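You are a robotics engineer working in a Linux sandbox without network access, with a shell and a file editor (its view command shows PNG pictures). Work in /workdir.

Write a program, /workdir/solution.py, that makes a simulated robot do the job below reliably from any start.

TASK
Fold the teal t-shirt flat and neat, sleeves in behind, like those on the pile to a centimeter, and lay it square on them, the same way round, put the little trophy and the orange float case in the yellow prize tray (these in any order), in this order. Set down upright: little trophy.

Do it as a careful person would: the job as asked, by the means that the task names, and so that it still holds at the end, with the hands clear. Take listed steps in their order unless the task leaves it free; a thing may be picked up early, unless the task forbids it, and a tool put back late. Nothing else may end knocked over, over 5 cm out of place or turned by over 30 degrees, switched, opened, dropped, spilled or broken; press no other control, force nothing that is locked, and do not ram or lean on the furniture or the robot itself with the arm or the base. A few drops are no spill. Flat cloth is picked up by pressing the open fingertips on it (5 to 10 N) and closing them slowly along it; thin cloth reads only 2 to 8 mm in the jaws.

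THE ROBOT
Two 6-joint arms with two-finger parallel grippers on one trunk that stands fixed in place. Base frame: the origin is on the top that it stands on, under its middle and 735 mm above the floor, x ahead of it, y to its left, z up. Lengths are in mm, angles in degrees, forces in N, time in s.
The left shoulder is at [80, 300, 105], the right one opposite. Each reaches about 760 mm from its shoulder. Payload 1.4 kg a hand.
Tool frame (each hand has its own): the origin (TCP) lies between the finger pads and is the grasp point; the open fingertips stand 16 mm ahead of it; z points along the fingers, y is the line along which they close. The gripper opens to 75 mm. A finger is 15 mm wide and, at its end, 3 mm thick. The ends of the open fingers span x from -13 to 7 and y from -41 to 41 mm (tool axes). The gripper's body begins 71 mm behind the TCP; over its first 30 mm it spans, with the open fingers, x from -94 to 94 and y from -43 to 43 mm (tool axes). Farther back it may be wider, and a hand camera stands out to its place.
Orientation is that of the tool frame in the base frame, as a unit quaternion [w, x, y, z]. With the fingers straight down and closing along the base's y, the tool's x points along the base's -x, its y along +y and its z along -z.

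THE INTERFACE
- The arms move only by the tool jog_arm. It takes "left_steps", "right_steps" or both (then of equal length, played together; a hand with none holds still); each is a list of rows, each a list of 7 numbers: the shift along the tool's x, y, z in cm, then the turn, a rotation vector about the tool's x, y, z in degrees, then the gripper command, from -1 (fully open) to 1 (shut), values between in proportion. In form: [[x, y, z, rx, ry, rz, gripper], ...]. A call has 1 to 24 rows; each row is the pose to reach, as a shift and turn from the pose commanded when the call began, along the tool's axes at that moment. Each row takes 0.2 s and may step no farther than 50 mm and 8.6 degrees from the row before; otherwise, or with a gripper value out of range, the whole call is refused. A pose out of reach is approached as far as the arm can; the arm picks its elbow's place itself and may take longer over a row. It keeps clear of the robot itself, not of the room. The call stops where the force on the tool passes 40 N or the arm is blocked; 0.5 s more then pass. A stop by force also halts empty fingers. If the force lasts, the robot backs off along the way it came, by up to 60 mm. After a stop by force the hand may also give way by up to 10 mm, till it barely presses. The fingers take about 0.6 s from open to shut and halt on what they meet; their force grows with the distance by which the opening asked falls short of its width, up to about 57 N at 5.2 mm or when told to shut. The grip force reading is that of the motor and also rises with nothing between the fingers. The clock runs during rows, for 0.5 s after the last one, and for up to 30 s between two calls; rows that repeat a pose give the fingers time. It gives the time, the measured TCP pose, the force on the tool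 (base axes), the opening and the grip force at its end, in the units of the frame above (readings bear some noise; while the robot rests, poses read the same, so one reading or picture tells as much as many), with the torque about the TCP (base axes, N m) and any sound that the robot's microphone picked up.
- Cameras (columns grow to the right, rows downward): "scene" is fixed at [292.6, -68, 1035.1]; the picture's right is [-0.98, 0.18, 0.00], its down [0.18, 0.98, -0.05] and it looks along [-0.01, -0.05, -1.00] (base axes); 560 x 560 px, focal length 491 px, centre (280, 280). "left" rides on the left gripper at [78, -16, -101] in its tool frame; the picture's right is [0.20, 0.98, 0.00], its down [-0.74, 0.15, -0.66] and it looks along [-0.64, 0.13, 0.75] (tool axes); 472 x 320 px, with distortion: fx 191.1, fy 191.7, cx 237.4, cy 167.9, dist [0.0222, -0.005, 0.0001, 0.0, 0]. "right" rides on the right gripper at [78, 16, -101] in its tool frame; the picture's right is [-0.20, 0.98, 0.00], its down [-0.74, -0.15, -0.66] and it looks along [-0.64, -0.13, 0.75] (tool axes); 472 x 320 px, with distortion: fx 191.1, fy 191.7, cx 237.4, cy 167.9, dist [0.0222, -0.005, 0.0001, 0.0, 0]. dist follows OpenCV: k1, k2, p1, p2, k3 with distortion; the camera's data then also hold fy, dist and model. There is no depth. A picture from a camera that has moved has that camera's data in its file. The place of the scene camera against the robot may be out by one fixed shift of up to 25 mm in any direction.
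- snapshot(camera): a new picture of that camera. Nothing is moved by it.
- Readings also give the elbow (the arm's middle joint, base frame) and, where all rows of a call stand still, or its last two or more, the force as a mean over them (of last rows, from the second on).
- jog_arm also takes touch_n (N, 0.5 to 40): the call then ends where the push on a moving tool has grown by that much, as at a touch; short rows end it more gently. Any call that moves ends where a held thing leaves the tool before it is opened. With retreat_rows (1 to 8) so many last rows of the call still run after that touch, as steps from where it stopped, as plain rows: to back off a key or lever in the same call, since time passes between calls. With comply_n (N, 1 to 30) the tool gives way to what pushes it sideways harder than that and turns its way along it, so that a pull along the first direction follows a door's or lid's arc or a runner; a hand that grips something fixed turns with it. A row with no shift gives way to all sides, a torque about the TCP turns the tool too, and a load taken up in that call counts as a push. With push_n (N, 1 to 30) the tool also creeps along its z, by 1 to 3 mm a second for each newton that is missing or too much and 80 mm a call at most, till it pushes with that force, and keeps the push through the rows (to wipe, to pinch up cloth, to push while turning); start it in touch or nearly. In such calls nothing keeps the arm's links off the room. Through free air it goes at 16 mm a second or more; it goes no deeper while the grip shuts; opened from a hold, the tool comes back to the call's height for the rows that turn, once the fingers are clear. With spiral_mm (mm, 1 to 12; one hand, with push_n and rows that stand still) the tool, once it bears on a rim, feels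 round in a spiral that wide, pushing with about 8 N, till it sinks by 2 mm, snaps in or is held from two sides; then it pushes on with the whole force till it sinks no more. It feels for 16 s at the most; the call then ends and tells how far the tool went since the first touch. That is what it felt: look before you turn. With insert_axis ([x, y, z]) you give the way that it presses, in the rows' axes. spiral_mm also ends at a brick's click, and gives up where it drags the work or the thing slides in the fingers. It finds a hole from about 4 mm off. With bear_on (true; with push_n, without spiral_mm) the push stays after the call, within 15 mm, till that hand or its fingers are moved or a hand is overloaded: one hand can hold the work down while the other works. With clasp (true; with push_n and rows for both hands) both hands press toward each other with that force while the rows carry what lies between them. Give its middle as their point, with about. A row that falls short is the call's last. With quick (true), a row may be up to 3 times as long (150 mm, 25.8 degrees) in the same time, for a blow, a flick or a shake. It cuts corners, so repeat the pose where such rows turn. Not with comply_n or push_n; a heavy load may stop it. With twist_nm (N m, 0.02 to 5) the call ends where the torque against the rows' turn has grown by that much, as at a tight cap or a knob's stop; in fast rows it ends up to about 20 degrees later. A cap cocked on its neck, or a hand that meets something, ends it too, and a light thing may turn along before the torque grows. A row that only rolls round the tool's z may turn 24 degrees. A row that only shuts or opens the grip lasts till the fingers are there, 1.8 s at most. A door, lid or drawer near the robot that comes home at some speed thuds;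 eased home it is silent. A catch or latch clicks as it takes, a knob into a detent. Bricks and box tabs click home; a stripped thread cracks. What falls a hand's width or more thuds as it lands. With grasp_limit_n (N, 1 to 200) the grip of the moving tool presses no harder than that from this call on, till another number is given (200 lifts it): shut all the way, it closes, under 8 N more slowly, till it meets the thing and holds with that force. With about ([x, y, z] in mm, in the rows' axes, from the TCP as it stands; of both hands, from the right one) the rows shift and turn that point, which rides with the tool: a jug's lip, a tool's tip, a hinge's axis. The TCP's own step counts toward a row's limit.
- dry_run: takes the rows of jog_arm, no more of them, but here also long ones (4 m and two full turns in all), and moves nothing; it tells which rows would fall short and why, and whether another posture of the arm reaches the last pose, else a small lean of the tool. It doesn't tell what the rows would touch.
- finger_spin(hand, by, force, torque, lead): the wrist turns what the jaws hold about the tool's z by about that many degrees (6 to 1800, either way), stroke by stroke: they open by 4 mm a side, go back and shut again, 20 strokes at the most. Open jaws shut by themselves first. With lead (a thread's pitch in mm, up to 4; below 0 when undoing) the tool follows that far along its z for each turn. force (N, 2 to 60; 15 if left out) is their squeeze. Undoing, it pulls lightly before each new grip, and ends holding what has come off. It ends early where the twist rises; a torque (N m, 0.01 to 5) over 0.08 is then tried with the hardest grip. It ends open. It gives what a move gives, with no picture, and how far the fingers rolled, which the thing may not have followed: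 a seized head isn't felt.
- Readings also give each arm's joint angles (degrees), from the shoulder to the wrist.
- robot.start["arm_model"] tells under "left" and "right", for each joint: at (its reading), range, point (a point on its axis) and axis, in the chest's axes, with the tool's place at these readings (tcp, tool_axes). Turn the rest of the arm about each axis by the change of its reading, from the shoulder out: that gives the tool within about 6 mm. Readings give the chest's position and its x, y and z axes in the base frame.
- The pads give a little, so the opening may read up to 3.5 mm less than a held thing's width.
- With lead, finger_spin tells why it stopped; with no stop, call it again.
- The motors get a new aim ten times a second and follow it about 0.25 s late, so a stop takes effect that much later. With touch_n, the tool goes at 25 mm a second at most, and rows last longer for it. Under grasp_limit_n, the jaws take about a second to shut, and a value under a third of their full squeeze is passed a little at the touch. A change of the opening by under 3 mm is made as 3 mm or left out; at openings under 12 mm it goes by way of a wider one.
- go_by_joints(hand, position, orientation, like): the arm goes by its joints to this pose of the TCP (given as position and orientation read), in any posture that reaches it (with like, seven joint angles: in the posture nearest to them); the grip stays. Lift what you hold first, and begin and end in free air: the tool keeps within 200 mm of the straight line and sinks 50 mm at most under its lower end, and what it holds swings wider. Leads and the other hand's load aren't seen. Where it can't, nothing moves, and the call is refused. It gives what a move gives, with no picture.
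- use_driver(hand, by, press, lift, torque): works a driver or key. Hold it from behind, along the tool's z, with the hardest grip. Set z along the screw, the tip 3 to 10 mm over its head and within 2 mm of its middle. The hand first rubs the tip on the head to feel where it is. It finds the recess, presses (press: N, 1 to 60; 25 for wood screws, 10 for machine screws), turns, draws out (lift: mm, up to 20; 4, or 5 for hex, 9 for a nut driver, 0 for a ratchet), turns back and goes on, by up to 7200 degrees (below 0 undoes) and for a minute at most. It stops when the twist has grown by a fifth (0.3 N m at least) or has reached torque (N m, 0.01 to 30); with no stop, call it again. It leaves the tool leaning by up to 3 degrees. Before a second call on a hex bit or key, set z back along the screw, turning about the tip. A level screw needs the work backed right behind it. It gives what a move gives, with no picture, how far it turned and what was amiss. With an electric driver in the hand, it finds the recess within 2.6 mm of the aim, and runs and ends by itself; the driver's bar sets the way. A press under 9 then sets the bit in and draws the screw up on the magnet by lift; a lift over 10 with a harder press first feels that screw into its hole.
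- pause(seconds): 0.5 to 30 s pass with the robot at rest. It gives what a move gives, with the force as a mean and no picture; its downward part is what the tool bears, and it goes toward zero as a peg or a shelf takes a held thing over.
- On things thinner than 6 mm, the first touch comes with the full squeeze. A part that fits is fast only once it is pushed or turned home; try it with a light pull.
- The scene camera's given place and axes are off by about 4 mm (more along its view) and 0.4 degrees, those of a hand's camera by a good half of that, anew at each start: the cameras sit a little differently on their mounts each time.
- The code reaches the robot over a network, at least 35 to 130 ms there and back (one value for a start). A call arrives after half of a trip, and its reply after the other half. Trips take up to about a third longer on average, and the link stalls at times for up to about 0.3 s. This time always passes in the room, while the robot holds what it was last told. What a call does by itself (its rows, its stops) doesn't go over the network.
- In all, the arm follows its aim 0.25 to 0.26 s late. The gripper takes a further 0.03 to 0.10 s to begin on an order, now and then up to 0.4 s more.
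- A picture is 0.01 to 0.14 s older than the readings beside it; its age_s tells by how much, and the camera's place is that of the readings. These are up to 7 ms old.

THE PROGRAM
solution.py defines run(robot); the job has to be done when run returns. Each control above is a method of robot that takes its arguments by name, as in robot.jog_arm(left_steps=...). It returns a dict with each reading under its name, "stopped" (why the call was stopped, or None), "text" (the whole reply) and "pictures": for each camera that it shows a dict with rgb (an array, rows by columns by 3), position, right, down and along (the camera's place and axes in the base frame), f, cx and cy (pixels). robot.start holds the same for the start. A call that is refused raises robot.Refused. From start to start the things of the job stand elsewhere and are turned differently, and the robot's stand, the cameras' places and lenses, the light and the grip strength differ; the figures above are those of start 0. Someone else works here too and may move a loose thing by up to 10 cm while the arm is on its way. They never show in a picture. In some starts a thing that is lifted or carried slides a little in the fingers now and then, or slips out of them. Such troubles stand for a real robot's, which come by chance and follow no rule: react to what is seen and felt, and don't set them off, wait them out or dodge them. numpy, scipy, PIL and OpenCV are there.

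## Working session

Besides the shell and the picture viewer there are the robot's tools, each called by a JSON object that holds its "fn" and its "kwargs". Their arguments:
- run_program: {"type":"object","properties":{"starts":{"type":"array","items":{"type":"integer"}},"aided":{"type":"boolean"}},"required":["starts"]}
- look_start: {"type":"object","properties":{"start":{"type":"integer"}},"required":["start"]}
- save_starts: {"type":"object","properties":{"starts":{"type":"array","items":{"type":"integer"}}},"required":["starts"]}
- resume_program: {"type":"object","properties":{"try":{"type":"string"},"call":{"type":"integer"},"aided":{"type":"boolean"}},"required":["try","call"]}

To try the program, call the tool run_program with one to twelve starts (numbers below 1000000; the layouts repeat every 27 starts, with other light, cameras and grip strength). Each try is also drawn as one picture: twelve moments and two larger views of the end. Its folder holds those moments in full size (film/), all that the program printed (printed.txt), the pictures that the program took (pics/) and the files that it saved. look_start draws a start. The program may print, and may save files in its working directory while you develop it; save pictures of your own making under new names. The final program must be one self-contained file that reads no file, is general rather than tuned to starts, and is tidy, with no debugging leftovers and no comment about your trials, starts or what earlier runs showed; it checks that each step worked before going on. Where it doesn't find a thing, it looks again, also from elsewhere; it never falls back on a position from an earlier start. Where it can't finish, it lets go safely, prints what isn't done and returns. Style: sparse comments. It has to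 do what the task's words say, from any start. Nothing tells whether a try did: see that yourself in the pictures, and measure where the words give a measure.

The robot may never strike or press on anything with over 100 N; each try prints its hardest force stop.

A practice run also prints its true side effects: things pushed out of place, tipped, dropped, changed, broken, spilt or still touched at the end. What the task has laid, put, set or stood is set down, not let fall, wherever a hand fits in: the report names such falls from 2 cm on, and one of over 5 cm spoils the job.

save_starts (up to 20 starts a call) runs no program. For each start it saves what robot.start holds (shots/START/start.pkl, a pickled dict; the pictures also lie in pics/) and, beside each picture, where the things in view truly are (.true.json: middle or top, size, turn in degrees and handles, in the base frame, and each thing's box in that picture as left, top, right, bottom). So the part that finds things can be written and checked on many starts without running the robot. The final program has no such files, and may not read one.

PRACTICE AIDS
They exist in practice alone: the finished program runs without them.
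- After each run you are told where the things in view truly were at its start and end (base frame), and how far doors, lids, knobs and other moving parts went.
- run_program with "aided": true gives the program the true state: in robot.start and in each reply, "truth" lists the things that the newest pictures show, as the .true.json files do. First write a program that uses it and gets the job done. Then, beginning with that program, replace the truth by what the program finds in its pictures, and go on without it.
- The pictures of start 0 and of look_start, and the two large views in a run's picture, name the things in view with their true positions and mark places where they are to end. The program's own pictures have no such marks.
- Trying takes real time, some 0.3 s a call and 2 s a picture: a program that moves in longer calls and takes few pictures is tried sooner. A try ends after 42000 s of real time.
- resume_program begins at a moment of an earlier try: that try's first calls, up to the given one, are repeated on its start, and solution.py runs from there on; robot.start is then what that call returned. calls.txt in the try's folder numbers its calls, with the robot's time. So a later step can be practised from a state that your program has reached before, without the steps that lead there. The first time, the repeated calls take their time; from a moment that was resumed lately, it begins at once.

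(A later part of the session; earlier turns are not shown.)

```bash
cd /workdir; cat dev/src/e_fold.py
```

```text
EDGE, NORMAL = edge_points(OUTLINE, 6)
SLEEVE_TIP, HEM_CORNER = HALF[8], HALF[11]
HALF_STRIP, FOLD_Z = 86.0, (5, 8)
# For the sleeve and the hem of a side: the heights of their way and of its end, and where the first and the second side is bent.
FLAP_TOP, FLAP_END, FLAP_LINES = (95, 48), (22, 24), np.array([(94.5, 84.5), (97.5, 80.5)])
# A side is first laid this much short, and then drawn in by what the picture shows.
SHORT = np.array([12, 18])

# Where the open fingers come down, their axes and opening, their way while closing, and the way farther into the cloth.
Pinch = namedtuple('Pinch', 'xy R gap shift deeper')


def hover(bot, aims):
    """Brings the fingertips exactly over their places on the cloth."""
    for arm, aim in aims.items():
        if np.linalg.norm(arm.aim.tip - aim.tip) > 60:
            bot.travel(arm, aim.tip + 65 * Z, aim.R)
    for height in (34, 22, 17):
        bot.move({arm: [aim.shifted(height * Z)] for arm, aim in aims.items()})
        if bot.trim(aims) < 2 and height < 30:
            break


def touch_down(bot, aims):
    hover(bot, aims)
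    bot.move({arm: [aim.shifted(6 * Z), aim.but(press=2.5)] for arm, aim in aims.items()})
    for arm in aims:
        arm.aim = arm.aim.but(tip=with_z(arm.aim.tip, bot.where(arm)[0][2]))


def rise(bot, arms, height=55):
    bot.move({arm: [arm.aim.shifted(z * Z, press=0) for z in (2, 18, height)] for arm in arms})


def slide(bot, pose, goal, spots, z):
    """Presses lightly on the cloth at each arm's spot and slides it to the goal."""
    aims, ways = {}, {}
    for arm, uv in spots.items():
        for farther in range(0, 100, 10):
            a, b = (with_z(placed(at, np.add(uv, [farther, 0])), z) for at in (pose, goal))
            far = max((a, b), key=arm.distance)
            aims[arm] = Aim(a, upright(arm, far + 20 * Z, roll=-0.6 * bearing(far[:2] - arm.base) * (uv[0] < 150)), 30, 0)
            if not any(arm.cramped(tip, aims[arm].R) for tip in (a, b)):
                break
        ways[arm] = (b - a) * (1 + 7 / (np.linalg.norm(b - a) + 3))
    touch_down(bot, aims)
    bot.move({arm: [arm.aim.but(press=3.5), arm.aim.shifted(way, press=3.5)] for arm, way in ways.items()}, step=20)
    rise(bot, spots)
    bot.park(*spots)


def shut(bot, ways):
    """Closes the fingers on cloth; a layer that springs out of them ends the call early, and the rest follows."""
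    try:
        bot.move(ways)
    except Slip:
        bot.move({arm: way[-2:] for arm, way in ways.items()})


def shut_along(bot, shifts, press):
    k = int(max(arm.aim.gap for arm in shifts) / 7)
    shut(bot, {arm: [arm.aim.shifted(with_z(shift, 0) * i / k, gap=arm.aim.gap * (1 - i / k), press=press) for i in [*range(k + 1), k]]
               for arm, shift in shifts.items()})


def pinch(bot, pinches, z=0.0, least=0.9):
    """Pinches up the cloth with each hand, and tells where its two fingertips came down."""
    touched, left = {}, pinches
    for attempt in range(4):
        touch_down(bot, {arm: Aim(with_z(p.xy + 5 * attempt * p.deeper, z), p.R, p.gap, 0) for arm, p in left.items()})
        for arm, p in left.items():
            tip, R = bot.where(arm)
            touched[arm] = tip[:2] + np.outer([1, -1], R[:2, 1]) * p.gap / 2
        shut_along(bot, {arm: p.shift for arm, p in left.items()}, 6 + attempt)
        log('gaps', [bot.opening(a) for a in left])  #D
        left = {arm: p for arm, p in left.items() if bot.opening(arm) < least}
        if not left:
            return touched
        for arm in left: peek(bot, arm, 'miss')  #D
        bot.move({arm: [arm.aim.shifted(3 * Z, gap=p.gap, press=0), arm.aim.shifted(25 * Z, gap=p.gap, press=0)] for arm, p in left.items()})
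    raise Trouble('the cloth could not be pinched up')


def check_held(bot, arms):
    if any(bot.opening(arm) < 0.4 for arm in arms):
        raise Slip('the cloth slipped out of the fingers')


def let_go(bot, ways, gap):
    """Opens the hands and draws them out along their ways, which strokes the pinched cloth flat."""
    bot.move({arm: [arm.aim.shifted(with_z(way * share, z), gap=gap) for share, z in ((0, 1), (0, 2), (1, 7), (1, 25), (1, 60))]
              for arm, way in ways.items()}, step=30)
    views = [bot.look(arm) for arm in ways]
    bot.park(*ways)
    return views


class Shirt:
    """The t-shirt on the table: its pose, and those of its edges that lie still."""

    def __init__(self, pose):
        self.pose, self.points, self.normals = pose, EDGE, NORMAL
        self.half = {1: None, -1: None}

    def track(self, view, guess=None):
        guess = self.pose if guess is None else guess
        self.pose, fitting = fit_pose([view], guess, self.points, self.normals, 3)
        log('track', self.pose, round(fitting.mean(), 2))  #D
        if FAKE: self.pose, fitting = np.array(guess, float), np.ones(1)  #D
        if fitting.mean() < 0.25:
            raise Trouble('the t-shirt does not lie as it should')

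    def follow(self, view):
        """Like track, but the arms may hide the cloth for the moment; tells whether enough of it was seen."""
        pose, fitting = fit_pose([view], self.pose, self.points, self.normals, 3)
        across = np.sum(self.normals[fitting, 1] ** 2)
        log('track', pose, round(fitting.mean(), 2), round(across, 1))  #D
        sure = across >= 4.5 and fitting.mean() > 0.09 + 0.006 * np.linalg.norm(pose[:2] - self.pose[:2])
        if FAKE: sure = False  #D
        if sure:
            self.pose = pose
        return sure

    def lift_side(self, side):
        keep = self.points[:, 1] * side < 60
        self.points, self.normals = self.points[keep], self.normals[keep]

    def add_fold(self, views, side):
        us = np.arange(20.0, 426, 6)
        vs = side_line(views, self.pose, us, side * (HALF_STRIP + 4), FOLD_Z, 30)
        if FAKE: vs = us * 0 + side * 92  #D
        seen = np.isfinite(vs)
        log('fold', side, vs[::6])  #D
        if seen.mean() < 0.5:
            raise Trouble('a side did not fold in')
        self.points = np.vstack([self.points, np.c_[us, vs][seen]])
        self.normals = np.vstack([self.normals, np.tile([0, side], (seen.sum(), 1))])
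        self.half[side] = side * np.interp(np.arange(437), us[seen], vs[seen])


def folding_place(bot, shirt, side, things):
    """Where both hands reach a side of the t-shirt best, with the cloth clear of all else, and what that costs."""
    arm, other = bot.arms[::side]
    edge = shirt.points[::2]
    best = np.inf, None
    for x in range(60, 140, 5):
        for y in range(-100, 101, 5):
            goal = np.array([x, y, 0.0])
            gap = clearance(placed(goal, edge), things)
            cost = (0.5 * max(0, other.distance(placed(goal, [424, 154 * side])) - 595) + 0.03 * np.linalg.norm(goal[:2] - shirt.pose[:2])
                    + max(0, 145 - arm.distance(placed(goal, SLEEVE_TIP * [1, side]))) + 2.5 * max(0, 14 - gap) + 0.05 * abs(y))
            if cost < best[0]:
                best = cost, goal
    return best


def excess_width(view, shirt, side, expected):
    """How much too far out the new fold lies, near the sleeve and near the hem."""
    us = np.arange(60, 390, 6)
    share = ramp(us, 110, 330)
    # The second fold makes up for the first, but a hem drawn in farther than usual gets a pleat.
    wanted = HALF_STRIP if shirt.half[-side] is None else HALF_STRIP + np.clip(HALF_STRIP - shirt.half[-side][us], 7 * (share - 1), 7)
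    A = np.c_[1 - share, share]
    over = side * side_line([view], shirt.pose, us, side * (HALF_STRIP + 8), FOLD_Z, 30) - wanted - 3 * ramp(us, 200, 380) - A @ expected
    seen = np.abs(np.nan_to_num(over, nan=99)) < 20
    log('over', (over + A @ expected)[::5])  #D
    A = np.vstack([A[seen] / 6, [[0.2, 0], [0, 0.2], [0.2, -0.2]]])
    return expected + np.linalg.lstsq(A, np.r_[over[seen] / 6, 0, 0, 0], rcond=None)[0]


def fold_side(bot, shirt, side):
    """Lays one side with its sleeve over the back: the near hand takes the sleeve, the far one the hem."""
    arm, other = hands = bot.arms[::side]
    second = shirt.half[-side] is not None

    def spot(u, v):
        return placed(shirt.pose, [u, v * side])

    def way(deg):
        return unit(shirt.pose[2] + deg * side)

    sleeve, hem = spot(*SLEEVE_TIP) - 9 * way(103), spot(*(HEM_CORNER - [14.5, 6]))
    touched = pinch(bot, {arm: Pinch(sleeve, upright(arm, with_z(sleeve, 20), closing=bearing(way(103))), 28, -14 * way(103), -way(103)),
                          other: Pinch(hem, leaning(other, with_z(hem, 10), bearing(way(105)), 38), 28, -14 * way(105), -way(45))})
    grips = np.array([min(side * local(shirt.pose, touched[hand])[:, 1]) for hand in hands])
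    starts = [hand.aim.but(press=0) for hand in hands]
    begins = [local(shirt.pose, start.tip) * [1, side] for start in starts]
    ends = 2 * FLAP_LINES[int(second)] - grips + SHORT
    if second:
        ends += 2 * np.clip([HALF_STRIP - shirt.half[-side][a:b].mean() for a, b in ((40, 180), (260, 400))], [-7, 0], 7)
    log('grips', grips, 'ends', ends)  #D
    shirt.lift_side(side)

    def at(k, t):
        """The hands rise and sink about as far as they advance, so that the cloth isn't pulled along the table."""
        (u, v), start = begins[k], starts[k]
        share = max(0, t - 0.18) / 0.82 if k else t
        gone, left = (v - ends[k]) * share, (v - ends[k]) * (1 - share)
        tip = with_z(spot(u, v - gone), min(start.tip[2] + 3 + 8 * min(1, 6 * t) + gone, FLAP_TOP[k], FLAP_END[k] + 0.9 * (left + 12)))
        return Aim(tip, start.R if k else tilted(arm, tip, rot(Z, -26 * side * t) @ start.R, 30 * min(1, t / 0.75)), 0, 0)

    def draw(ways):
        bot.move(dict(zip(hands, ways)), step=45)
        check_held(bot, hands)
        view = bot.scene()
        return view, shirt.follow(view)

    for attempt in range(2):
        for part in (range(6), range(6, 11), range(11, 15), range(15, 17)):
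            view, sure = draw([[at(k, t / 16) for t in part] for k in (0, 1)])
        if attempt or not sure or excess_width(view, shirt, side, SHORT / 2)[1] > -5:
            break
        # A fold that is too narrow already has a pleat in it, which opening it out again takes away.
        log('REDO'); keep(view, 'S_pleat'); peek(bot, other, 'pleat')  #D
        draw([[at(k, t / 16) for t in range(14, -1, -1)] + [at(k, 0).shifted(with_z(12 * way(90), 0)), at(k, 0)] for k in (0, 1)])
        keep(bot.scene(), 'S_open'); peek(bot, other, 'open')  #D
        ends[1] += 8
    for expected, most, blind in ((SHORT / 2, 26, 11), (0 * SHORT, 12, 4)):
        pulls = np.clip(1.8 * excess_width(view, shirt, side, expected), 0, most) if sure else np.full(2, blind)
        log('pulls', pulls)  #D
        if pulls.max() < 3 and not expected.any():
            break
        view, sure = draw([[hand.aim.but(tip=with_z(hand.aim.tip[:2] - pull * way(90), z))] for hand, pull, z in zip(hands, pulls, FLAP_END)])
    keep(view, 'S_held'); peek(bot, other, 'held'); log('held', np.array([local(shirt.pose, bot.where(h)[0])[1] * side for h in hands]))  #D

    def release(hand, z, length):
        low = hand.aim.but(tip=with_z(hand.aim.tip, z))
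        return [low] + [low.shifted(with_z(-share * length * way(90), up), gap=18) for share, up in ((0, 0), (0, 0), (0.5, 0), (1, 2), (1, 20), (1, 60))]

    bot.move({arm: release(arm, 22 if second else 17, 36), other: release(other, 15, 12)})
    views = [bot.look(other)]
    bot.park(*hands)
    view = bot.scene()
    show(bot, 'flap', view); keep(views[0], other.name[0] + '_flap')  #D
    shirt.track(view)
    shirt.add_fold([view, views[0]], side)
    return view


def fold_in_half(bot, shirt, view):
    """Draws the shoulders low over the strip to its hem, so that the sleeves end inside and the front on top."""
    yaw, pinches, corners = shirt.pose[2], {}, {}
    for arm in bot.arms:
        vs = np.arange(8.0, 76, 3)
        off = end_line([view], shirt.pose, -2, vs * arm.side, -1, 3, 30) - np.interp(vs, HALF[:6, 1], HALF[:6, 0])
        vs = arm.side * side_line([view], shirt.pose, np.arange(20.0, 50, 3), HALF_STRIP * arm.side, FOLD_Z, 30)
        if FAKE: off, vs = np.zeros(9), np.full(9, 91)  #D
        if min(np.isfinite(off).sum(), np.isfinite(vs).sum()) < 3:
            raise Trouble('a shoulder of the t-shirt was not seen')
        corners[arm] = np.array([9 + np.nanmedian(off), arm.side * np.nanmedian(vs)])
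        out = unit(yaw + 132 * arm.side)
        pinches[arm] = Pinch(placed(shirt.pose, corners[arm]) - 10 * out, tool_axes(yaw - 138 * arm.side, 35), 38, -19 * out, -out)
    touched = pinch(bot, pinches, z=3, least=1.0)
    grips = {arm: max(local(shirt.pose, tips), key=lambda uv: uv[0]) for arm, tips in touched.items()}
    starts = {arm: local(shirt.pose, arm.aim.tip) for arm in grips}
    shoulders = np.mean([*corners.values()], 0)
    us = np.arange(240, 390)
    middle = np.polyval(np.polyfit(us, (shirt.half[1] - shirt.half[-1])[us] / 2, 1), 400)
    log('corners', *corners.values(), 'grips', *grips.values(), 'middle', middle)  #D

    def at(arm, share, z):
        u, v = starts[arm]
        u += (488 + 2 * (shoulders[0] - 9) - grips[arm][0] - u) * share
        v += 7 * arm.side * min(1, 4 * share) + (middle - shoulders[1]) * share
        return Aim(with_z(placed(shirt.pose, [u, v]), z), tool_axes(yaw - (138 - 96 * share) * arm.side, 35), 0, 0)

    bot.move({arm: [at(arm, *point) for point in ((0, 12), (0.05, 30), (0.22, 51), (0.46, 61), (0.7, 66), (0.89, 66))] for arm in grips})
    check_held(bot, grips)
    bot.trim(grips)
    bot.move({arm: [at(arm, *point) for point in ((0.95, 56), (0.99, 40), (1, 20))] for arm in grips})
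    show(bot, 'halfheld'); state('halfheld', shirt.pose)  #D
    let_go(bot, {arm: 22 * unit(yaw + 48 * arm.side) for arm in grips}, 22)
    show(bot, 'half'); state('half', shirt.pose)  #D
    return np.r_[placed(shirt.pose, [362 + shoulders[0], middle]), yaw + 180]


def fold(bot, shirt, things):
    """Folds the t-shirt on the table, and tells about where the packet lies."""
    first = min((1, -1), key=lambda side: folding_place(bot, shirt, side, things)[0] - 2 * side)
    for side in (first, -first):
        cost, goal = folding_place(bot, shirt, side, things)
        log('goal', goal, cost)  #D
        arm, other = bot.arms[::side]
        spots = {arm: (50, 125 * side), other: (50, -125 * side)} if side == first else {other: (70, -60 * side), arm: (330, -60 * side)}
        if np.linalg.norm(goal[:2] - shirt.pose[:2]) > 6:
            slide(bot, shirt.pose, goal, spots, 0 if side == first else 4)
            shirt.track(bot.scene(), goal)
        view = fold_side(bot, shirt, side)
    return fold_in_half(bot, shirt, view)
```

```bash
cd /workdir; cat dev/src/c_bot.py dev/src/a_kin.py
```

```text
class Aim(namedtuple('Aim', 'tip R gap press')):
    """Where the fingertips are to be, the tool's axes, the opening and the downward push."""

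    def but(self, **changes):
        return self._replace(**changes)

    def shifted(self, by, **changes):
        return self._replace(tip=self.tip + by, **changes)

    def toward(self, other, share):
        tip, gap, press = (a + (b - a) * share for a, b in zip((self.tip, self.gap, self.press), (other.tip, other.gap, other.press)))
        return Aim(tip, turn(turn_vector(other.R @ self.R.T) * share) @ self.R, gap, press)

    def rows_to(self, other, step, angle):
        return max(1, int(np.ceil(max(np.linalg.norm(other.tip - self.tip) / step, np.linalg.norm(turn_vector(other.R @ self.R.T)) / angle))))


def tilted(arm, tip, R, deg):
    outward = with_z(tip[:2] - arm.base, 0)
    return rot(np.cross(outward / np.linalg.norm(outward), Z), deg) @ R


def within_reach(arm, tip, R, margin=3.0):
    """The axes R, leaning outward as little as it takes to reach `tip`."""
    if arm.reaches(tip, R, margin):
        return R
    for high in range(6, 67, 6):
        if arm.reaches(tip, tilted(arm, tip, R, high), margin):
            low = high - 6
            for _ in range(4):
                middle = (low + high) / 2
                low, high = (low, middle) if arm.reaches(tip, tilted(arm, tip, R, middle), margin) else (middle, high)
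            return tilted(arm, tip, R, high)
    raise Trouble(f'the {arm.name} hand cannot reach {np.round(tip)}')


def upright(arm, tip, closing=None, roll=0.0, tilt=0.0):
    """The most upright axes that reach `tip`; `closing` is the bearing along which the fingers close."""
    heading = bearing(tip[:2] - arm.base)
    if closing is not None:
        roll = wrapped(closing - 90 - heading, 180)
    return within_reach(arm, tip, tool_axes(heading, tilt, roll), 4.0)


def leaning(arm, tip, closing, least=0):
    """Axes that close level along a bearing and lean outward no more than it takes to reach `tip`."""
    heading = bearing(tip[:2] - arm.base)
    heading += wrapped(closing - 90 - heading, 180)
    for tilt in range(least, 55, 2):
        if arm.reaches(tip, tool_axes(heading, tilt)):
            return tool_axes(heading, tilt)
    return upright(arm, tip)


def step_row(arm, asked, aim):
    (p0, R0, _), (p, R, _) = arm.asked, asked
    return [*(R0.T @ (p - p0) / 10).tolist(), *turn_vector(R0.T @ R).tolist(), float(np.clip(1 - aim.gap / 37.5, -1, 1))]


class Bot:
    """The robot, moved by where its fingertips truly are to go."""

    def __init__(self, robot):
        self.robot = robot
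        self.read = robot.start
        self.left, self.right = Arm(robot.start, 'left'), Arm(robot.start, 'right')
        self.arms = self.left, self.right
        self.scene_error = np.zeros(6)
        for arm in self.arms:
            self.adopt(arm, 75.0)

    def joints(self, arm):
        return np.array(self.read[arm.name + '_joint angles'])[Arm.JOINTS]

    def opening(self, arm):
        return self.read[arm.name + '_finger_gap']

    def reading(self, arm):
        return np.array(self.read[arm.name + '_position']), from_quat(self.read[arm.name + '_orientation'])

    def where(self, arm):
        p, R = self.reading(arm)
        e = arm.tool_error(self.joints(arm), p)
        R = turn(e[3:]) @ R
        return p + e[:3] + R @ TIP, R

    def adopt(self, arm, gap):
        arm.asked = (*self.reading(arm), self.joints(arm))
        arm.aim, arm.trim = Aim(*self.where(arm), gap, 0.0), np.zeros(3)

    def travel(self, arm, tip, R):
        """A move through free air; it also sets the commanded pose anew."""
        tip = np.asarray(tip, float)
        R = within_reach(arm, tip, R)
        asked = arm.command_for(tip, R)
        like = np.zeros(7)
        like[Arm.JOINTS] = asked[2]
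        try:
            self.read = self.robot.go_by_joints(hand=arm.name, position=asked[0].tolist(), orientation=to_quat(asked[1]), like=like.tolist())
        except self.robot.Refused:
            arm.trim = np.zeros(3)
            return self.move({arm: [Aim(tip, R, arm.aim.gap, 0.0)]})
        arm.asked, arm.aim, arm.trim = asked, Aim(tip, R, arm.aim.gap, 0.0), np.zeros(3)
        self.check([arm])

    def plan(self, arm, asked, last, aim, count, pace):
        """Rows from one aim to the next; None where they would be too long."""
        rows = []
        for k in range(1, count + 1):
            row = last.toward(aim, k / count)
            tip, before = row.tip + arm.trim, asked
            asked = arm.command_for(tip, within_reach(arm, tip, row.R), asked[2], 1.0, row.press)
            if asked is None:
                raise Trouble(f'the {arm.name} hand cannot reach {np.round(tip)}')
            if np.linalg.norm(asked[0] - before[0]) > 49 * pace or np.linalg.norm(turn_vector(asked[1] @ before[1].T)) > 8.3 * pace:
                return None
            rows.append((asked, row))
        return rows

    def move(self, ways, step=40.0, **options):
        """Takes one arm or both through their lists of aims, in step."""
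        plans = {arm: [(arm.asked, arm.aim)] for arm in ways}
        pace = 3 if options.get('quick') else 1
        for aims in zip(*ways.values()):
            least = max(plans[arm][-1][1].rows_to(aim, step * pace, 7.5 * pace) for arm, aim in zip(ways, aims))
            for count in range(least, least + 12):
                legs = [self.plan(arm, *plans[arm][-1], aim, count, pace) for arm, aim in zip(ways, aims)]
                if all(legs):
                    break
            else:
                raise Trouble('no smooth way was found for a move')
            for arm, leg in zip(ways, legs):
                plans[arm] += leg
        count = min(len(plan) for plan in plans.values())
        for part in np.array_split(np.arange(1, count), -(-(count - 1) // 24)):
            for arm, plan in plans.items():
                options[arm.name + '_steps'] = [step_row(arm, *plan[k]) for k in part]
            self.read = self.robot.jog_arm(**options)
            for arm, plan in plans.items():
                arm.asked, arm.aim = plan[part[-1]]
            self.check(plans)

    def can_follow(self, arm, aims):
        """Asks the robot, without moving it, whether the arm could go through these aims."""
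        asked, rows = arm.asked, []
        for aim in aims[::-1][::len(aims) // 24 + 1][::-1]:
            asked = arm.command_for(aim.tip + arm.trim, aim.R, asked[2], 1.0)
            if asked is None:
                return False
            rows.append(step_row(arm, asked, aim))
        return 'short' not in self.robot.dry_run(**{arm.name + '_steps': rows})['text']

    def check(self, arms):
        if self.read['stopped'] or 'out of reach' in self.read['text']:
            for arm in arms:
                self.adopt(arm, arm.aim.gap)
            why = self.read['stopped'] or 'out of reach'
            raise (Slip if 'left the tool' in why else Trouble)('a move was cut short: ' + why)

    def trim(self, arms):
        """Takes up the sideways lag of the joints for the coming moves, and tells how large it was."""
        worst = 0.0
        for arm in arms:
            miss = with_z(self.where(arm)[0] - arm.aim.tip, 0)
            arm.trim = arm.trim - 0.8 * miss
            worst = max(worst, np.linalg.norm(miss))
        return worst

    def park(self, *arms):
        for arm in arms:
            self.travel(arm, [185, 485 * arm.side, 205], tool_axes(55 * arm.side, 30))

    def snapshot(self, camera):
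        return View(self.robot.snapshot(camera=camera)['pictures'][camera])

    def hide_fingers(self, view, arm, tcp, R):
        for side in (1, -1):
            view.hide((FINGER + [0, self.opening(arm) / 2, 0]) * [1, side, 1] @ R.T + tcp)

    def scene(self):
        view = self.snapshot('scene').moved(self.scene_error)
        for arm in self.arms:
            tcp, R, joints, _ = arm.forward(self.joints(arm))
            for point in np.vstack([np.linspace(joints[k], joints[k + 1], 12) for k in (1, 2, 3, 4)]):
                radius = 48 * view.f[0] / (view.pos[2] - point[2])
                cv2.circle(view.free, np.round(view.project(point)).astype(int).tolist(), int(radius), 0, -1)
            tip, R = self.where(arm)
            for part in HAND:
                view.hide((part - TIP) @ R.T + tip)
            self.hide_fingers(view, arm, tip - R @ TIP, R)
        return view

    def raw_look(self, arm):
        view = self.snapshot(arm.name)
        view.free[235:] = 0
        self.hide_fingers(view, arm, *self.reading(arm))
        return view

    def look(self, arm):
        view = self.raw_look(arm)
        return view.moved(arm.error_basis(self.joints(arm), view.pos) @ arm.errors)


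def calibration_shots(bot, arm, shirt):
    shots = []
    for u, v, z, tilt, roll in [(170, 190, 95, 0, 0), (150, 150, 75, 0, -50), (130, 60, 70, 0, 0), (110, 0, 60, 0, 60),
                                (130, -40, 60, 10, -50), (200, 80, 120, 15, 0), (270, 20, 50, 20, -30),
                                (260, 110, 50, 0, 40), (330, 130, 70, 30, 0), (230, 170, 95, 5, -20)]:
        tip = with_z(placed(shirt, [u, v * arm.side]), z)
        R = upright(arm, tip, roll=roll * arm.side, tilt=tilt)
        if R[2, 2] < -0.75:
            bot.travel(arm, tip, R)
            shots.append((bot.raw_look(arm), bot.joints(arm)))
    bot.park(arm)
    return shots


def calibrate(bot):
    """Learns the errors of the cameras and arms from the open shirt, and gives its pose."""
    bot.park(*bot.arms)
    for _ in range(3):
        bot.scene_error = np.zeros(6)
        bot.scene_error, shirt = calibrate_scene(bot.scene())
        shots = [calibration_shots(bot, arm, shirt) for arm in bot.arms]
        again, fitting = fit_pose([bot.scene()], shirt, *edge_points(OUTLINE, 6), CLOTH_Z)
        log('cal again', again - shirt, fitting.mean())  #D
        if FAKE: again, fitting = shirt, np.ones(1)  #D
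        if fitting.mean() > 0.5 and np.abs(again - shirt).max() < 3:
            if min(calibrate_arm(arm, own, shirt) for arm, own in zip(bot.arms, shots)) >= 120:
                return shirt
    raise Trouble("the hands' cameras saw too little of the open t-shirt")
import copy
from collections import namedtuple
from contextlib import suppress

import cv2
import numpy as np
from scipy.ndimage import map_coordinates
from scipy.optimize import least_squares
from scipy.spatial.transform import Rotation
from scipy.stats import theilslopes

X, Y, Z = np.eye(3)
FINGERS_DOWN = np.diag([-1.0, 1.0, -1.0])
TIP = np.array([0.0, 0.0, 16.0])
# Hulls in the tool frame: a shut finger, the gripper's body and its camera.
FINGER = np.array([(x, y, z) for xs, ys, z in (((-9, 9), (-3, 6), 19), ((-34, 16), (-2, 26), -50)) for x in xs for y in ys], float)
HAND = [np.array([(x, y, z) for x in xs for y in ys for z in zs], float)
        for xs, ys, zs in (((-48, 48), (-58, 58), (-175, -50)), ((40, 102), (-36, 36), (-135, -75)))]


class Trouble(Exception):
    """A step that could not be done."""


class Slip(Trouble):
    """What a hand held has left it."""


def rot(axis, deg):
    x, y, z = axis
    K = np.array([[0, -z, y], [z, 0, -x], [-y, x, 0]])
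    a = np.radians(deg)
    return np.eye(3) + np.sin(a) * K + (1 - np.cos(a)) * K @ K


def turn(vector):
    angle = np.linalg.norm(vector)
    return rot(vector / angle, angle) if angle > 1e-9 else np.eye(3)


def turn_vector(R):
    return np.degrees(Rotation.from_matrix(R).as_rotvec())


def tool_axes(heading, tilt=0.0, roll=0.0):
    """Fingers down, rolled about the vertical, then leaning by `tilt` toward `heading`."""
    return rot(Z, heading) @ rot(Y, -tilt) @ rot(Z, roll) @ FINGERS_DOWN


def from_quat(q):
    return Rotation.from_quat([q[1], q[2], q[3], q[0]]).as_matrix()


def to_quat(R):
    x, y, z, w = Rotation.from_matrix(R).as_quat()
    return [float(w), float(x), float(y), float(z)]


def bearing(v):
    return float(np.degrees(np.arctan2(v[1], v[0])))


def wrapped(deg, period=360.0):
    return (deg + period / 2) % period - period / 2


def with_z(xy, z):
    xy = np.asarray(xy, float)[..., :2]
    return np.concatenate([xy, np.broadcast_to(z, xy.shape[:-1])[..., None]], -1)


def placed(pose, uv):
    """Points of a flat thing's own frame in the base frame; pose is (x, y, yaw)."""
    return np.asarray(uv, float) @ rot(Z, pose[2])[:2, :2].T + pose[:2]


def local(pose, xy):
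    return (np.asarray(xy, float)[..., :2] - pose[:2]) @ rot(Z, pose[2])[:2, :2]


class Arm:
    """One arm's kinematics, and how far its true hand and camera lie from their readings."""

    JOINTS = [0, 1, 3, 4, 5, 6]
    STIFFNESS = np.array([80, 80, 80, 20, 15, 15])
    MASSES = [1.47, 0.98, 0.47, 0.4, 0.7]
    # Spread of the errors: joint offsets, sag per N m, the arm's stand, the camera's mount.
    SPREAD = np.r_[1, 1, 1.2, 3, 3, 3, 0.01, 0.08, 0.1, 0.25, 0.25, 0.3, [2.5] * 3, [0.35] * 3, [2.0] * 3, [0.25] * 3]
    USUAL = np.r_[[0] * 7, 0.03, 0.03, 0.4, 0.5, [0] * 13]

    def __init__(self, start, name):
        model, chest = start['arm_model'][name], np.array(start['chest position'])
        self.name = name
        self.side = 1 if name == 'left' else -1
        self.at = np.array(model['at'])[self.JOINTS]
        self.range = np.array(model['range'])[self.JOINTS]
        self.points = np.array(model['point'])[self.JOINTS] + chest
        axes = np.array(model['axis'])[self.JOINTS]
        self.axes = axes / np.linalg.norm(axes, axis=1)[:, None]
        self.tcp = np.array(model['tcp']) + chest
        self.R = Rotation.from_matrix(np.array(model['tool_axes']).T).as_matrix()
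        self.base = self.points[0, :2]
        self.errors = self.USUAL.copy()

    def distance(self, point):
        return np.linalg.norm(point[:2] - self.base)

    def forward(self, q):
        R, t = np.eye(3), np.zeros(3)
        points, axes = [], []
        for p, a, d in zip(self.points, self.axes, q - self.at):
            points.append(R @ p + t)
            axes.append(R @ a)
            Q = rot(a, d)
            t = R @ (p - Q @ p) + t
            R = R @ Q
        return R @ self.tcp + t, R @ self.R, np.array(points), np.array(axes)

    def inverse(self, p, R, q=None, margin=0.0):
        """Joint angles for a TCP pose, and whether they reach it."""
        if q is None:
            heading = bearing(p[:2] - self.base)
            roll = wrapped(bearing(R[:2, 1]) - 90 - heading)
            q = np.array([heading * self.axes[0, 2], 45, 75, 50, 90, np.clip(roll * self.side, -110, 110)])
        for _ in range(50):
            pc, Rc, points, axes = self.forward(q)
            miss = np.r_[p - pc, 3.5 * turn_vector(R @ Rc.T)]
            if np.linalg.norm(miss) < 0.1:
                return q, True
            J = np.vstack([np.radians(np.cross(axes, pc - points).T), 3.5 * axes.T])
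            step = J.T @ np.linalg.solve(J @ J.T + 0.02 * np.eye(6), miss)
            step *= min(1, 20 / np.abs(step).max())
            moved = np.clip(q + step, self.range[:, 0] + margin, self.range[:, 1] - margin)
            if np.abs(moved - q).max() < 0.003:
                break
            q = moved
        return q, False

    def error_basis(self, q, point):
        """How each error shifts (mm) and turns (degrees) a point that rides on the tool."""
        tcp, R, points, axes = self.forward(q)
        centres = np.array([(points[1] + points[2]) / 2, (points[2] + points[3]) / 2, points[4], points[5],
                            tcp - R @ [35, 0, 95]])
        weights = np.outer(self.MASSES, [0, 0, -9.81e-3])
        torque = np.array([np.cross(centres[k:] - points[j], weights[k:]).sum(0) @ axes[j]
                           for j, k in enumerate([0, 0, 1, 2, 3, 4])])
        J = np.vstack([np.radians(np.cross(axes, point - points).T), axes.T])
        stand = np.eye(6)
        stand[:3, 3:] = np.radians(np.cross(np.eye(3), point - points[0]).T)
        return np.hstack([J, J * torque, stand, np.kron(np.eye(2), R)])

    def tool_error(self, q, tcp):
        return self.error_basis(q, tcp)[:, :18] @ self.errors[:18]

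    def command_for(self, tip, R, q=None, margin=2.0, press=0.0):
        """The pose to ask for, and its joint angles, so that the fingertips truly get to (tip, R) and press down there."""
        true = tip - R @ TIP
        q, _ = self.inverse(true, R, q)
        e = self.tool_error(q, true)
        p, Rc = true - e[:3], turn(-e[3:]) @ R
        q, reached = self.inverse(p, Rc, q, margin)
        if reached and press:
            _, _, points, axes = self.forward(q)
            q = q - np.degrees(press * np.cross(axes, tip - points)[:, 2] / 1000 / self.STIFFNESS)
            q = np.clip(q, self.range[:, 0] + 0.5, self.range[:, 1] - 0.5)
            p, Rc, _, _ = self.forward(q)
        return (p, Rc, q) if reached else None

    def reaches(self, tip, R, margin=4.0, bend=52.0):
        """A nearly straight elbow follows badly, so it has to keep some bend."""
        asked = self.command_for(np.asarray(tip, float), R, margin=margin)
        return asked is not None and asked[2][2] >= bend

    def cramped(self, tip, R):
        """Whether the hand or its camera would come too near the arm's own foot."""
        return self.distance(tip + R @ [100, -16 * self.side, -117]) < 74 or self.distance(tip - 120 * R[:, 2]) < 115
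```

```bash
cd /workdir; cat dev/src/f_stack.py dev/src/g_main.py
```

```text
PACKET_Z = 6, 14


def shove(bot, arm, pose, goal, z=7.0, force=4.0):
    """Presses the open fingers on the packet's middle and slides and turns it to the goal."""
    a, b = with_z(pose, z), with_z(goal, z)
    angle, length = wrapped(goal[2] - pose[2]), np.linalg.norm(b - a)
    # The packet lags behind the hand, in its turn less so while it also slides.
    angle += np.clip(2 * angle, -6, 6) * (1 - 0.8 * min(1, length / 80)) + 0.06 * angle
    b = b + (b - a) * 9 / (length + 4)
    first, last = (bearing(p[:2] - arm.base) for p in (a, b))
    R = rot(Z, (first + last - angle) / 2) @ FINGERS_DOWN
    R = within_reach(arm, max((a, b), key=arm.distance) + 12 * Z, R)
    bot.travel(arm, a + 90 * Z, R)
    bot.move({arm: [Aim(a + 45 * Z, R, 70, 0)]})
    bot.trim([arm])
    bot.move({arm: [Aim(a + 10 * Z, R, 70, 0), Aim(a, R, 70, force - 1)]}, step=15)
    level = bot.where(arm)[0][2]
    log('shove', arm.name, pose, goal, 'level', level, 'tilt', np.degrees(np.arccos(-R[2, 2])))  #D
    count = int(max(abs(angle) / 7.5, np.linalg.norm(b - a) / 22)) + 1
    bot.move({arm: [Aim(with_z(a + (b - a) * t, level), rot(Z, angle * t) @ R, 70, force) for t in np.linspace(0, 1, count + 1)]})
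    rise(bot, [arm], 80)
    bot.park(arm)


def packet_on_table(bot, guess, closely=True):
    """The packet's pose and size, and the pictures of it."""
    views = [bot.scene()]
    keep(views[0], 'S_packet')  #D
    if FAKE: return np.array(guess), np.array([224, 186]), packet_views(bot, guess, 25)  #D
    score, pose = spot_packet(views, guess, 10, 160, 30)
    log('spot', pose, score)  #D
    if score < 0.85 or closely:
        views += packet_views(bot, pose if score > 0.85 else guess, 25)
        score, pose = spot_packet(views, guess, 10, 160, 30)
    if score < 0.5:
        raise Trouble('the folded t-shirt was not found')
    pose, size = measure_packet(views, pose, PACKET_Z)
    log('packet', pose, size, score); state('packet', pose)  #D
    return pose, size, views


def move_packet(bot, pose, goal, closely=False):
    shove(bot, min(bot.arms, key=lambda arm: max(arm.distance(pose), arm.distance(goal))), pose, goal)
    return packet_on_table(bot, goal, closely)


def beside(pile):
    return np.r_[placed(pile, [0, -272]), pile[2]]


def turn_round(bot, pose, pile, things):
    """Slides the packet to a free place and turns it about the same way round as the pile."""
    spots = np.stack(np.meshgrid(np.arange(220, 380, 10.0), np.arange(-80, 160, 10.0)), -1).reshape(-1, 2)
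    room = min(spots, key=lambda xy: 10 * max(0, 170 - clearance(xy, things)) + 0.2 * np.linalg.norm(xy - beside(pile)[:2])
               + max(0, min(arm.distance(xy) for arm in bot.arms) - 360))
    pose = move_packet(bot, pose, np.r_[room, pose[2]])[0]
    for _ in range(4):
        pose = move_packet(bot, pose, np.r_[room, pile[2]])[0]
        if abs(wrapped(pile[2] - pose[2])) < 20:
            return pose
    raise Trouble('the folded t-shirt could not be turned round')


def bring_beside(bot, pose, pile):
    """Slides the packet square to the pile's right."""
    for _ in range(4):
        pose, size, views = move_packet(bot, pose, beside(pile), True)
        angle, off = abs(wrapped(pile[2] - pose[2])), np.abs(local(beside(pile), pose))
        if angle < 2.5 and off[0] < 7 and off[1] < 15:
            break
    if angle > 10 or off.max() > 30:
        raise Trouble('the folded t-shirt could not be brought to the pile')
    return pose, size, views


def edge_axes(yaw, lean):
    """Closing across the packet, with the fingers leaning toward its middle."""
    return rot(Z, yaw - 90) @ rot(Y, -lean) @ rot(Z, 90) @ FINGERS_DOWN


def take_edge(bot, arm, inner, yaw, wide):
    """Pinches the packet's left edge whole: one fingertip presses at `inner`, the other closes along the table."""
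    def at(gap, z, press=0):
        R = within_reach(arm, with_z(inner, 10), edge_axes(yaw, min(35, np.degrees(np.arcsin(7 / max(gap, 10))))))
        half = R[:, 1] * np.sign(R[:2, 1] @ unit(yaw + 90)) * max(gap, 8) / 2
        return Aim(with_z(inner + half[:2], z + abs(half[2])), R, gap, press)

    bot.travel(arm, *at(wide, 90)[:2])
    for z in (55, 40):
        bot.move({arm: [at(wide, z)]})
        bot.trim([arm])
    bot.move({arm: [at(wide, 10), at(wide, 0, 3)]}, step=15)
    z = min(0, bot.where(arm)[0][2] - at(wide, 0).tip[2])
    shut(bot, {arm: [at(gap, z, 6) for gap in (*np.arange(wide, 26, -6), 25, 21, 17, 13.5, 10, 5, 0, 0)]})
    log('edge gap', bot.opening(arm), 'z', z, 'wide', wide, bot.where(arm)[0] - with_z(inner, 0))  #D


def draw_onto_pile(bot, pose, views, pile, inset):
    """Takes the packet by its left edge, lifts that edge over the pile and draws the rest after it."""
    arm = bot.left
    edge = side_line(views, pose, np.arange(-28.0, 13, 4), 94, PACKET_Z)
    if FAKE: edge = np.full(9, 94)  #D
    if np.isfinite(edge).sum() < 3:
        raise Trouble('the left edge of the folded t-shirt was not seen')
    for deeper in inset + np.array([0, 4, 8]):
        take_edge(bot, arm, placed(pose, [3, np.nanmedian(edge) - 36 - deeper]), pose[2], 48 + deeper)
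        if bot.opening(arm) > 2.5:
            break
        bot.move({arm: [arm.aim.shifted(z * Z, gap=44, press=0) for z in (3, 4, 70)]})
    else:
        raise Trouble('the folded t-shirt could not be gripped')
    first, last = local(pile, bot.where(arm)[0])[1], local(pose, bot.where(arm)[0])[1] + 4
    for part in (((first, 25, 15), (first + 15, 75, 0), (-130, 112, -15), (-30, 122, -15)),
                 ((last - 45, 115, -10), (last - 15, 72, 5)), ((last, 56, 25),)):
        bot.move({arm: [Aim(with_z(placed(pile, [5, v]), z), edge_axes(pile[2], lean), 0, 0) for v, z, lean in part]}, step=25)
        check_held(bot, [arm])
        bot.trim([arm])
        peek(bot, arm, 'over')  #D
    log('CORN hand', local(pile, bot.where(arm)[0]), last)  #D
    let_go(bot, {arm: 25 * unit(pile[2] + 90)}, 24)
    corners_log(bot, 'laid', pile)  #D


def silhouette(views, pose, points, normal, z):
    """How far an edge on top of the pile lies outside the points, from pictures that look over it from within."""
    at, out = placed(pose, points), np.tile(placed(np.r_[0, 0, pose[2]], normal), (len(points), 1))
    offsets = []
    for view in views:
        slant = ((at - view.pos[:2]) * out).sum(1) / (view.pos[2] - z)
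        found, ok = find_edges(view, at, out, z, 30)
        offsets.append(((view.ground(found, z)[:, :2] - at) * out).sum(1)[ok & (slant > 0.12) & (slant < 0.7)])
    return np.concatenate(offsets)


def overhang(bot, pile):
    """How far the uppermost t-shirt's left, right, fold and collar edges lie beyond the pile's; NaN where one isn't seen."""
    views = packet_views(bot, pile, 70, TOP_LOOKS, gap=0)
    along, across = np.arange(-75.0, 91, 5), np.arange(-64.0, 65, 4)
    collar = np.column_stack([np.interp(np.abs(across), PACKET[:6, 1], PACKET[:6, 0]), across])
    edges = [([(u, 94 * side) for u in along], (0, side), 58) for side in (1, -1)] + [([(111, v) for v in across], (1, 0), 58), (collar, (-1, 0), 52)]
    offsets = [silhouette(views, pile, *edge) for edge in edges]
    return np.array([np.median(off) if len(off) > 5 else np.nan for off in offsets])


def stack(bot, shirt, pose, pile, things):
    pose = turn_round(bot, pose, pile, things)
    pile = fit_pile(bot, pile)
    if pile is None:
        raise Trouble('the pile of t-shirts is not where it was')
    pose, size, views = bring_beside(bot, pose, pile)
    log('CORN size', size); corners_log(bot, 'before', pile)  #D
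    # Where the lower half is the narrower one, the fingers have to bite deeper to get it.
    width = shirt.half[1] + shirt.half[-1]
    draw_onto_pile(bot, pose, views, pile, np.clip(width[126] - width[374] - 4, 0, 10))
    beyond = overhang(bot, pile)
    log('CORN beyond', beyond); packet_views(bot, pile, 70, ((60, 0, 0),), gap=0)  #D
    if np.any(np.abs(size - [229, 186]) > 12):
        raise Trouble(f'it is folded to {size[0]:.0f} by {size[1]:.0f} mm, unlike those on the pile')
    if np.isnan(beyond).sum() > 1 or np.any(np.abs(beyond) > 11):
        raise Trouble('it was not seen to lie square on the pile')


# High enough to clear the tray's rim even after a slide in the fingers, and no higher.
CARRY_Z = {TROPHY: 46.0, CASE: 60.0}


def hand_points(tip, R, gap):
    """Points along the edges of both fingers, and under the camera."""
    edges = np.linspace(FINGER[:4] * [0.8, 0.6, 1] - [0, 0, 3], FINGER[4:], 8).reshape(-1, 3) + [0, gap / 2, 0]
    camera = [(x, y, -82) for x in (55, 75, 95) for y in (-30, 0, 30)]
    return (np.vstack([edges, edges * [1, -1, 1], camera]) - TIP) @ R.T + tip


def way_around(a, b, obstacle, room=70):
    """The places from a to b, by a detour where the straight line comes too near the obstacle."""
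    def nearest(places):
        line = np.vstack([np.linspace(p, q, 30) for p, q in zip([a] + places, places)])
        return np.linalg.norm(line - obstacle, axis=1).min()

    ways = [[b]] + [[obstacle + r * unit(deg), b] for r in (85, 110, 140) for deg in range(0, 360, 20)]
    room = min(room, *(np.linalg.norm(p - obstacle) - 2 for p in (a, b)))
    return min(ways, key=lambda way: 20 * max(0, room - nearest(way)) + np.linalg.norm(np.diff([a] + way, axis=0), axis=1).sum())


def choose_grasp(arm, name, pose, others):
    """The axes and the width for gripping a small thing low down, leaning as little as may be."""
    tip, options = with_z(pose, 2), []
    outward = bearing(tip[:2] - arm.base)
    for quarter in range(4):
        heading, width = pose[2] + 90 * quarter, SIZES[name][1 - quarter % 2]
        for lean in range(0, 51, 3) if abs(wrapped(heading - outward)) < 100 else []:
            R = tool_axes(heading, lean)
            if arm.reaches(tip + (CARRY_Z[name] + 6) * Z, R) and not arm.cramped(tip, R):
                room = clearance(hand_points(tip, R, width + 24), others)
                options.append((lean + 0.4 * width + 0.1 * abs(wrapped(heading - outward)) + 5 * max(0, 10 - room), R, width))
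                break
    if not options:
        raise Trouble(f'the {name} is out of reach')
    return min(options, key=lambda option: option[0])[1:]


def look_closely(bot, arm, name, near, floor=0.0):
    view = bot.look(arm)
    pose, fit = locate([view], name, near, 110, floor)
    keep(view, 'r_close_' + name.split()[-1]); log('close', name, pose, round(fit, 2), 'true', truth_of(name))  #D
    if FAKE: return np.array(near)  #D
    if fit < LEAST_FIT[name]:
        raise Trouble(f'the {name} is not where it was')
    return pose


def pick(bot, arm, name, pose, others):
    """Grips a small thing low down and lifts it; tells where the fingers were and how wide it is."""
    for _ in range(5):
        R, width = choose_grasp(arm, name, pose, others)
        gap = min(75, width + 30)
        if np.linalg.norm(arm.aim.tip[:2] - pose[:2]) > 1 and arm.aim.tip[2] < 80:
            bot.move({arm: [arm.aim.but(tip=with_z(arm.aim.tip, 85))]})
        bot.travel(arm, with_z(pose, 85), R)
        bot.move({arm: [arm.aim.but(gap=gap)] * 2})
        seen = look_closely(bot, arm, name, pose)
        moved, pose = np.linalg.norm(seen[:2] - pose[:2]), seen
        if moved > 15:
            continue
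        R, width = choose_grasp(arm, name, pose, others)
        gap = min(75, width + 30)
        for z in (64, 36):
            bot.move({arm: [Aim(with_z(pose, z), R, gap, 0)]})
            bot.trim([arm])
        seen = look_closely(bot, arm, name, pose)
        moved, pose = np.linalg.norm(seen[:2] - pose[:2]), seen
        if moved < 8:
            break
    else:
        raise Trouble(f'the {name} did not stay in its place')
    bot.move({arm: [Aim(with_z(pose, 18), R, gap, 0)]})
    bot.trim([arm])
    bot.move({arm: [Aim(with_z(pose, 5), R, gap, 0), Aim(with_z(pose, 2), R, gap, 1.5)]})
    grip = Aim(with_z(pose, bot.where(arm)[0][2] + 1), R, gap, 0)
    bot.move({arm: [grip]})
    for _ in range(4):
        before = bot.opening(arm)
        bot.move({arm: [grip.but(gap=0)] * 4}, grasp_limit_n=20)
        if before - bot.opening(arm) < 1:
            break
    grip = grip.but(tip=with_z(pose, bot.where(arm)[0][2]), gap=0)
    log('grip', name, grip.tip, 'gap', bot.opening(arm), 'tilt', np.degrees(np.arccos(-R[2, 2])))  #D
    if FAKE: bot.read[arm.name + '_finger_gap'] = width  #D
    if not width - 4.5 < bot.opening(arm) < width + 3:
        raise Trouble(f'the {name} was not gripped squarely')
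    bot.move({arm: [grip.shifted(10 * Z), grip.shifted(CARRY_Z[name] * Z)]}, step=15)
    return grip, width


def carry_way(arm, goal, avoid):
    """The aims that take a held thing level to the goal, done turning before the hand comes near its own foot."""
    start = arm.aim
    corners = [start.tip[:2]] + ([goal.tip[:2]] if avoid is None else way_around(start.tip[:2], goal.tip[:2], avoid[:2]))
    line = np.vstack([np.linspace(a, b, int(np.linalg.norm(b - a) / 22) + 2)[1:] for a, b in zip(corners, corners[1:])])
    turned = next((k for k, xy in enumerate(line, 1) if k > 1 and arm.distance(xy) < 260), len(line))
    turned = max(1, min(turned, len(line) - 2))
    return [start.toward(goal, min(1, k / turned)).but(tip=with_z(xy, goal.tip[2])) for k, xy in enumerate(line, 1)]


def slots(arm, name, grip, width, tray, others):
    """The places in the tray for a held thing, with the hand's axes there, the roomiest first."""
    inside = np.array(SIZES[TRAY][:2]) / 2 - 4
    length = sum(SIZES[name][:2]) - width
    body = np.array([(a * length, b * width, 5) for a in np.linspace(-0.5, 0.5, 7) for b in np.linspace(-0.5, 0.5, 7)])
    shape = np.vstack([body @ rot(Z, bearing(grip.R[:2, 1]) + 90).T, hand_points(grip.tip[2] * Z, grip.R, width + 10)]) + TRAY_FLOOR * Z
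    first = all(clearance(pose[None, :2], [(tray, SIZES[TRAY])]) > 0 for pose, _ in others)
    options = []
    for angle in tray[2] - bearing(grip.R[:2, 1]) + np.arange(0, 360, 15):
        for slot in with_z(placed(tray, [(u, v) for u in (-18, 0, 18) for v in range(-36, 37, 6)]), 0):
            points = shape @ rot(Z, angle).T + slot
            room = min((inside - np.abs(local(tray, points[points[:, 2] < 31]))).min(), clearance(points, others))
            off = abs(wrapped(bearing(grip.R[:2, 1]) + angle - 90 - bearing(slot[:2] - arm.base)))
            along = local(tray, points[:len(body)])[:, 1]
            spare = max(along.min(), -along.max())
            if room > 2 and off < 118 and (spare > -10 or not first):
                merit = min(room, 9) + 0.2 * spare + 0.01 * arm.distance(slot) * (name == TROPHY) if first else min(room, 14)
                options.append((0.02 * off - merit, slot, rot(Z, angle) @ grip.R))
    return [option[1:] for option in sorted(options, key=lambda option: option[0])]


def choose_slot(bot, arm, options, grip, height, avoid):
    """The first of the places that the arm can get to; None if this grip allows none."""
    for slot, R in options[:120]:
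        if not arm.cramped(slot, R) and all(arm.reaches(slot + z * Z, R) for z in (5, height + 6)):
            goal = Aim(slot + (grip.tip[2] + height) * Z, R, 0, 0)
            inward = with_z(arm.base - slot[:2], 0) / arm.distance(slot)
            if bot.can_follow(arm, carry_way(arm, goal, avoid) + [goal.shifted(8 * inward - height * Z)]):
                return slot, R
    return None


def nearer_place(arm, grip, height, others):
    """A free place on the table from which a thing can be gripped upright, and the hand's axes there."""
    places = [np.array([x, y, 0.0]) for x in range(340, 481, 20) for y in range(-380, -100, 20)]
    for place in sorted(places, key=lambda p: 3 * max(0, 90 - clearance(p[None, :2], others)) + abs(arm.distance(p) - 400)):
        R = rot(Z, bearing(place[:2] - arm.base) - bearing(grip.tip[:2] - arm.base)) @ grip.R
        if all(arm.reaches(place + z * Z, R) for z in (2, height + 6)):
            return place, R
    return with_z(grip.tip, 0), grip.R


def lower(bot, arm, goal, level):
    """Lowers the held thing till it stands; False, with the thing raised again, if it stands too high."""
    for z in (level + 36, level + 24, level + 16, level + 8, level - 1):
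        if z > level + 20:
            bot.trim([arm])
        bot.move({arm: [goal.but(tip=with_z(goal.tip, z), press=2 * (z < level))]}, step=8)
        if bot.where(arm)[0][2] > z + 4.5:
            break
    log('set', bot.where(arm)[0] - with_z(goal.tip, level), bot.opening(arm))  #D
    if bot.where(arm)[0][2] < level + 19:
        return True
    bot.move({arm: [goal]})
    return False


def leave(bot, arm, width):
    rest = arm.aim.but(tip=with_z(arm.aim.tip, bot.where(arm)[0][2] + 1), press=0)
    bot.move({arm: [rest, rest.but(gap=width + 8), rest.but(gap=width + 8)]})
    bot.move({arm: [rest.shifted(z * Z, gap=width + wider) for z, wider in ((6, 10), (14, 16), (40, 16), (85, 16))]}, step=25)
    peek(bot, arm, 'set')  #D
    bot.park(arm)


def moved_tray(views, tray):
    """The tray's new pose if the pictures clearly show that it has been moved, else None."""
    seen, fit = locate(views, TRAY, tray, 110)
    before = fit_score([(view, colour_votes(view, tray)) for view in views], SHAPES[TRAY], tray, 0.0, halo=1.0)
    log('tray', seen, round(fit, 2), round(before, 2), 'true', truth_of(TRAY))  #D
    if fit > max(LEAST_FIT[TRAY], before + 0.14) and np.linalg.norm(seen[:2] - tray[:2]) > 8:
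        return np.r_[seen[:2], tray[2] + wrapped(seen[2] - tray[2], 180)]
    return None


def put_in_tray(bot, name, found):
    arm, tray, height = bot.right, found[TRAY], CARRY_Z[name]
    others = {other: (found[other], SIZES[other]) for other in found if other not in (name, TRAY)}
    avoid = found.get(TROPHY) if name == CASE else None
    grip, width = pick(bot, arm, name, found[name], [*others.values(), (tray, SIZES[TRAY])])
    for attempt in range(5):
        slot = choose_slot(bot, arm, slots(arm, name, grip, width, tray, others.values()), grip, height, avoid) if attempt < 4 else None
        place, R = slot or nearer_place(arm, grip, height, [*others.values(), (tray, SIZES[TRAY])])
        goal = Aim(with_z(place, grip.tip[2] + height), R, 0, 0)
        way, views = carry_way(arm, goal, avoid), []
        # The held thing hides the tray's far rim at the end of the way, but not shortly before.
        for part in filter(None, (way[:-3], way[-3:])):
            bot.move({arm: part})
            views.append(bot.look(arm))
            keep(views[-1], 'r_tray')  #D
        if FAKE: bot.read[arm.name + '_finger_gap'] = width  #D
        if abs(bot.opening(arm) - width) > 6:
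            raise Slip(f'the {name} slipped out of the fingers')
        seen = moved_tray(views + [bot.scene()], tray) if slot else None
        if seen is None and lower(bot, arm, goal, grip.tip[2] + TRAY_FLOOR * bool(slot)):
            return leave(bot, arm, width)
        if seen is not None:
            for other, (pose, size) in others.items():
                if clearance(pose[None, :2], [(tray, SIZES[TRAY])]) < 0:
                    others[other] = np.r_[placed(seen, local(tray, pose)), pose[2] + seen[2] - tray[2]], size
            tray = seen
    raise Trouble(f'no place was found for the {name}')


def fill_tray(bot):
    handled = set()
    for attempt in range(8):
        found, inside = survey(bot, handled)
        if FAKE: inside = [TROPHY, CASE][:attempt]  #D
        left = [name for name in (TROPHY, CASE) if name not in inside]
        ready = [name for name in left if name in found and TRAY in found]
        if attempt == 7 or not ready:
            break
        name = min(ready, key=lambda name: bot.right.distance(found[name]))
        handled.add(name)
        try:
            put_in_tray(bot, name, found)
        except Trouble as trouble:
            log('trouble', trouble)  #D
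            withdraw(bot, 60)
    if left:
        raise Trouble('not seen standing in the tray: ' + ', '.join(left))


def withdraw(bot, gap):
    """Sets down what the hands hold, opens them and takes them away."""
    for arm in bot.arms:
        bot.adopt(arm, arm.aim.gap)
        if arm.aim.gap == 0 and bot.opening(arm) > 0.8:
            with suppress(Trouble, bot.robot.Refused):
                bot.move({arm: [arm.aim.but(tip=with_z(arm.aim.tip, min(arm.aim.tip[2], 5)))]}, touch_n=5)
    for arm in bot.arms:
        for _ in range(2):
            with suppress(Trouble, bot.robot.Refused):
                bot.adopt(arm, arm.aim.gap)
                if arm.aim.tip[2] < 190:
                    wide = max(min(gap, bot.opening(arm) + 25), bot.opening(arm))
                    bot.move({arm: [arm.aim.shifted(z * Z, gap=wide) for z in (1, 2, 3, max(10, 95 - arm.aim.tip[2]))]})
                bot.park(arm)
                break


def do_shirt(bot):
    pose = calibrate(bot)
    save_cal(bot)  #D
    pile = find_pile(bot, pose)
    pole = [(np.array([0, 0, deg]), (92, 38, 999)) for deg in range(0, 180, 45)]
    things = [(at, SIZES[name]) for name, at in survey(bot)[0].items()] + pole + [(pile, PILE_SIZE + [6, 16, 0])]
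    shirt = Shirt(pose)
    stack(bot, shirt, fold(bot, shirt, things), pile, things)


def run(robot):
    bot = Bot(robot)
    for job, step in (('the t-shirt', do_shirt), ('the prize tray', fill_tray)):
        try:
            step(bot)
        except (Trouble, robot.Refused, ArithmeticError, LookupError, ValueError, cv2.error) as trouble:
            log('FAILED', __import__('traceback').format_exc())  #D
            print(f'Not done, {job}: {trouble}')
            withdraw(bot, 30)
```

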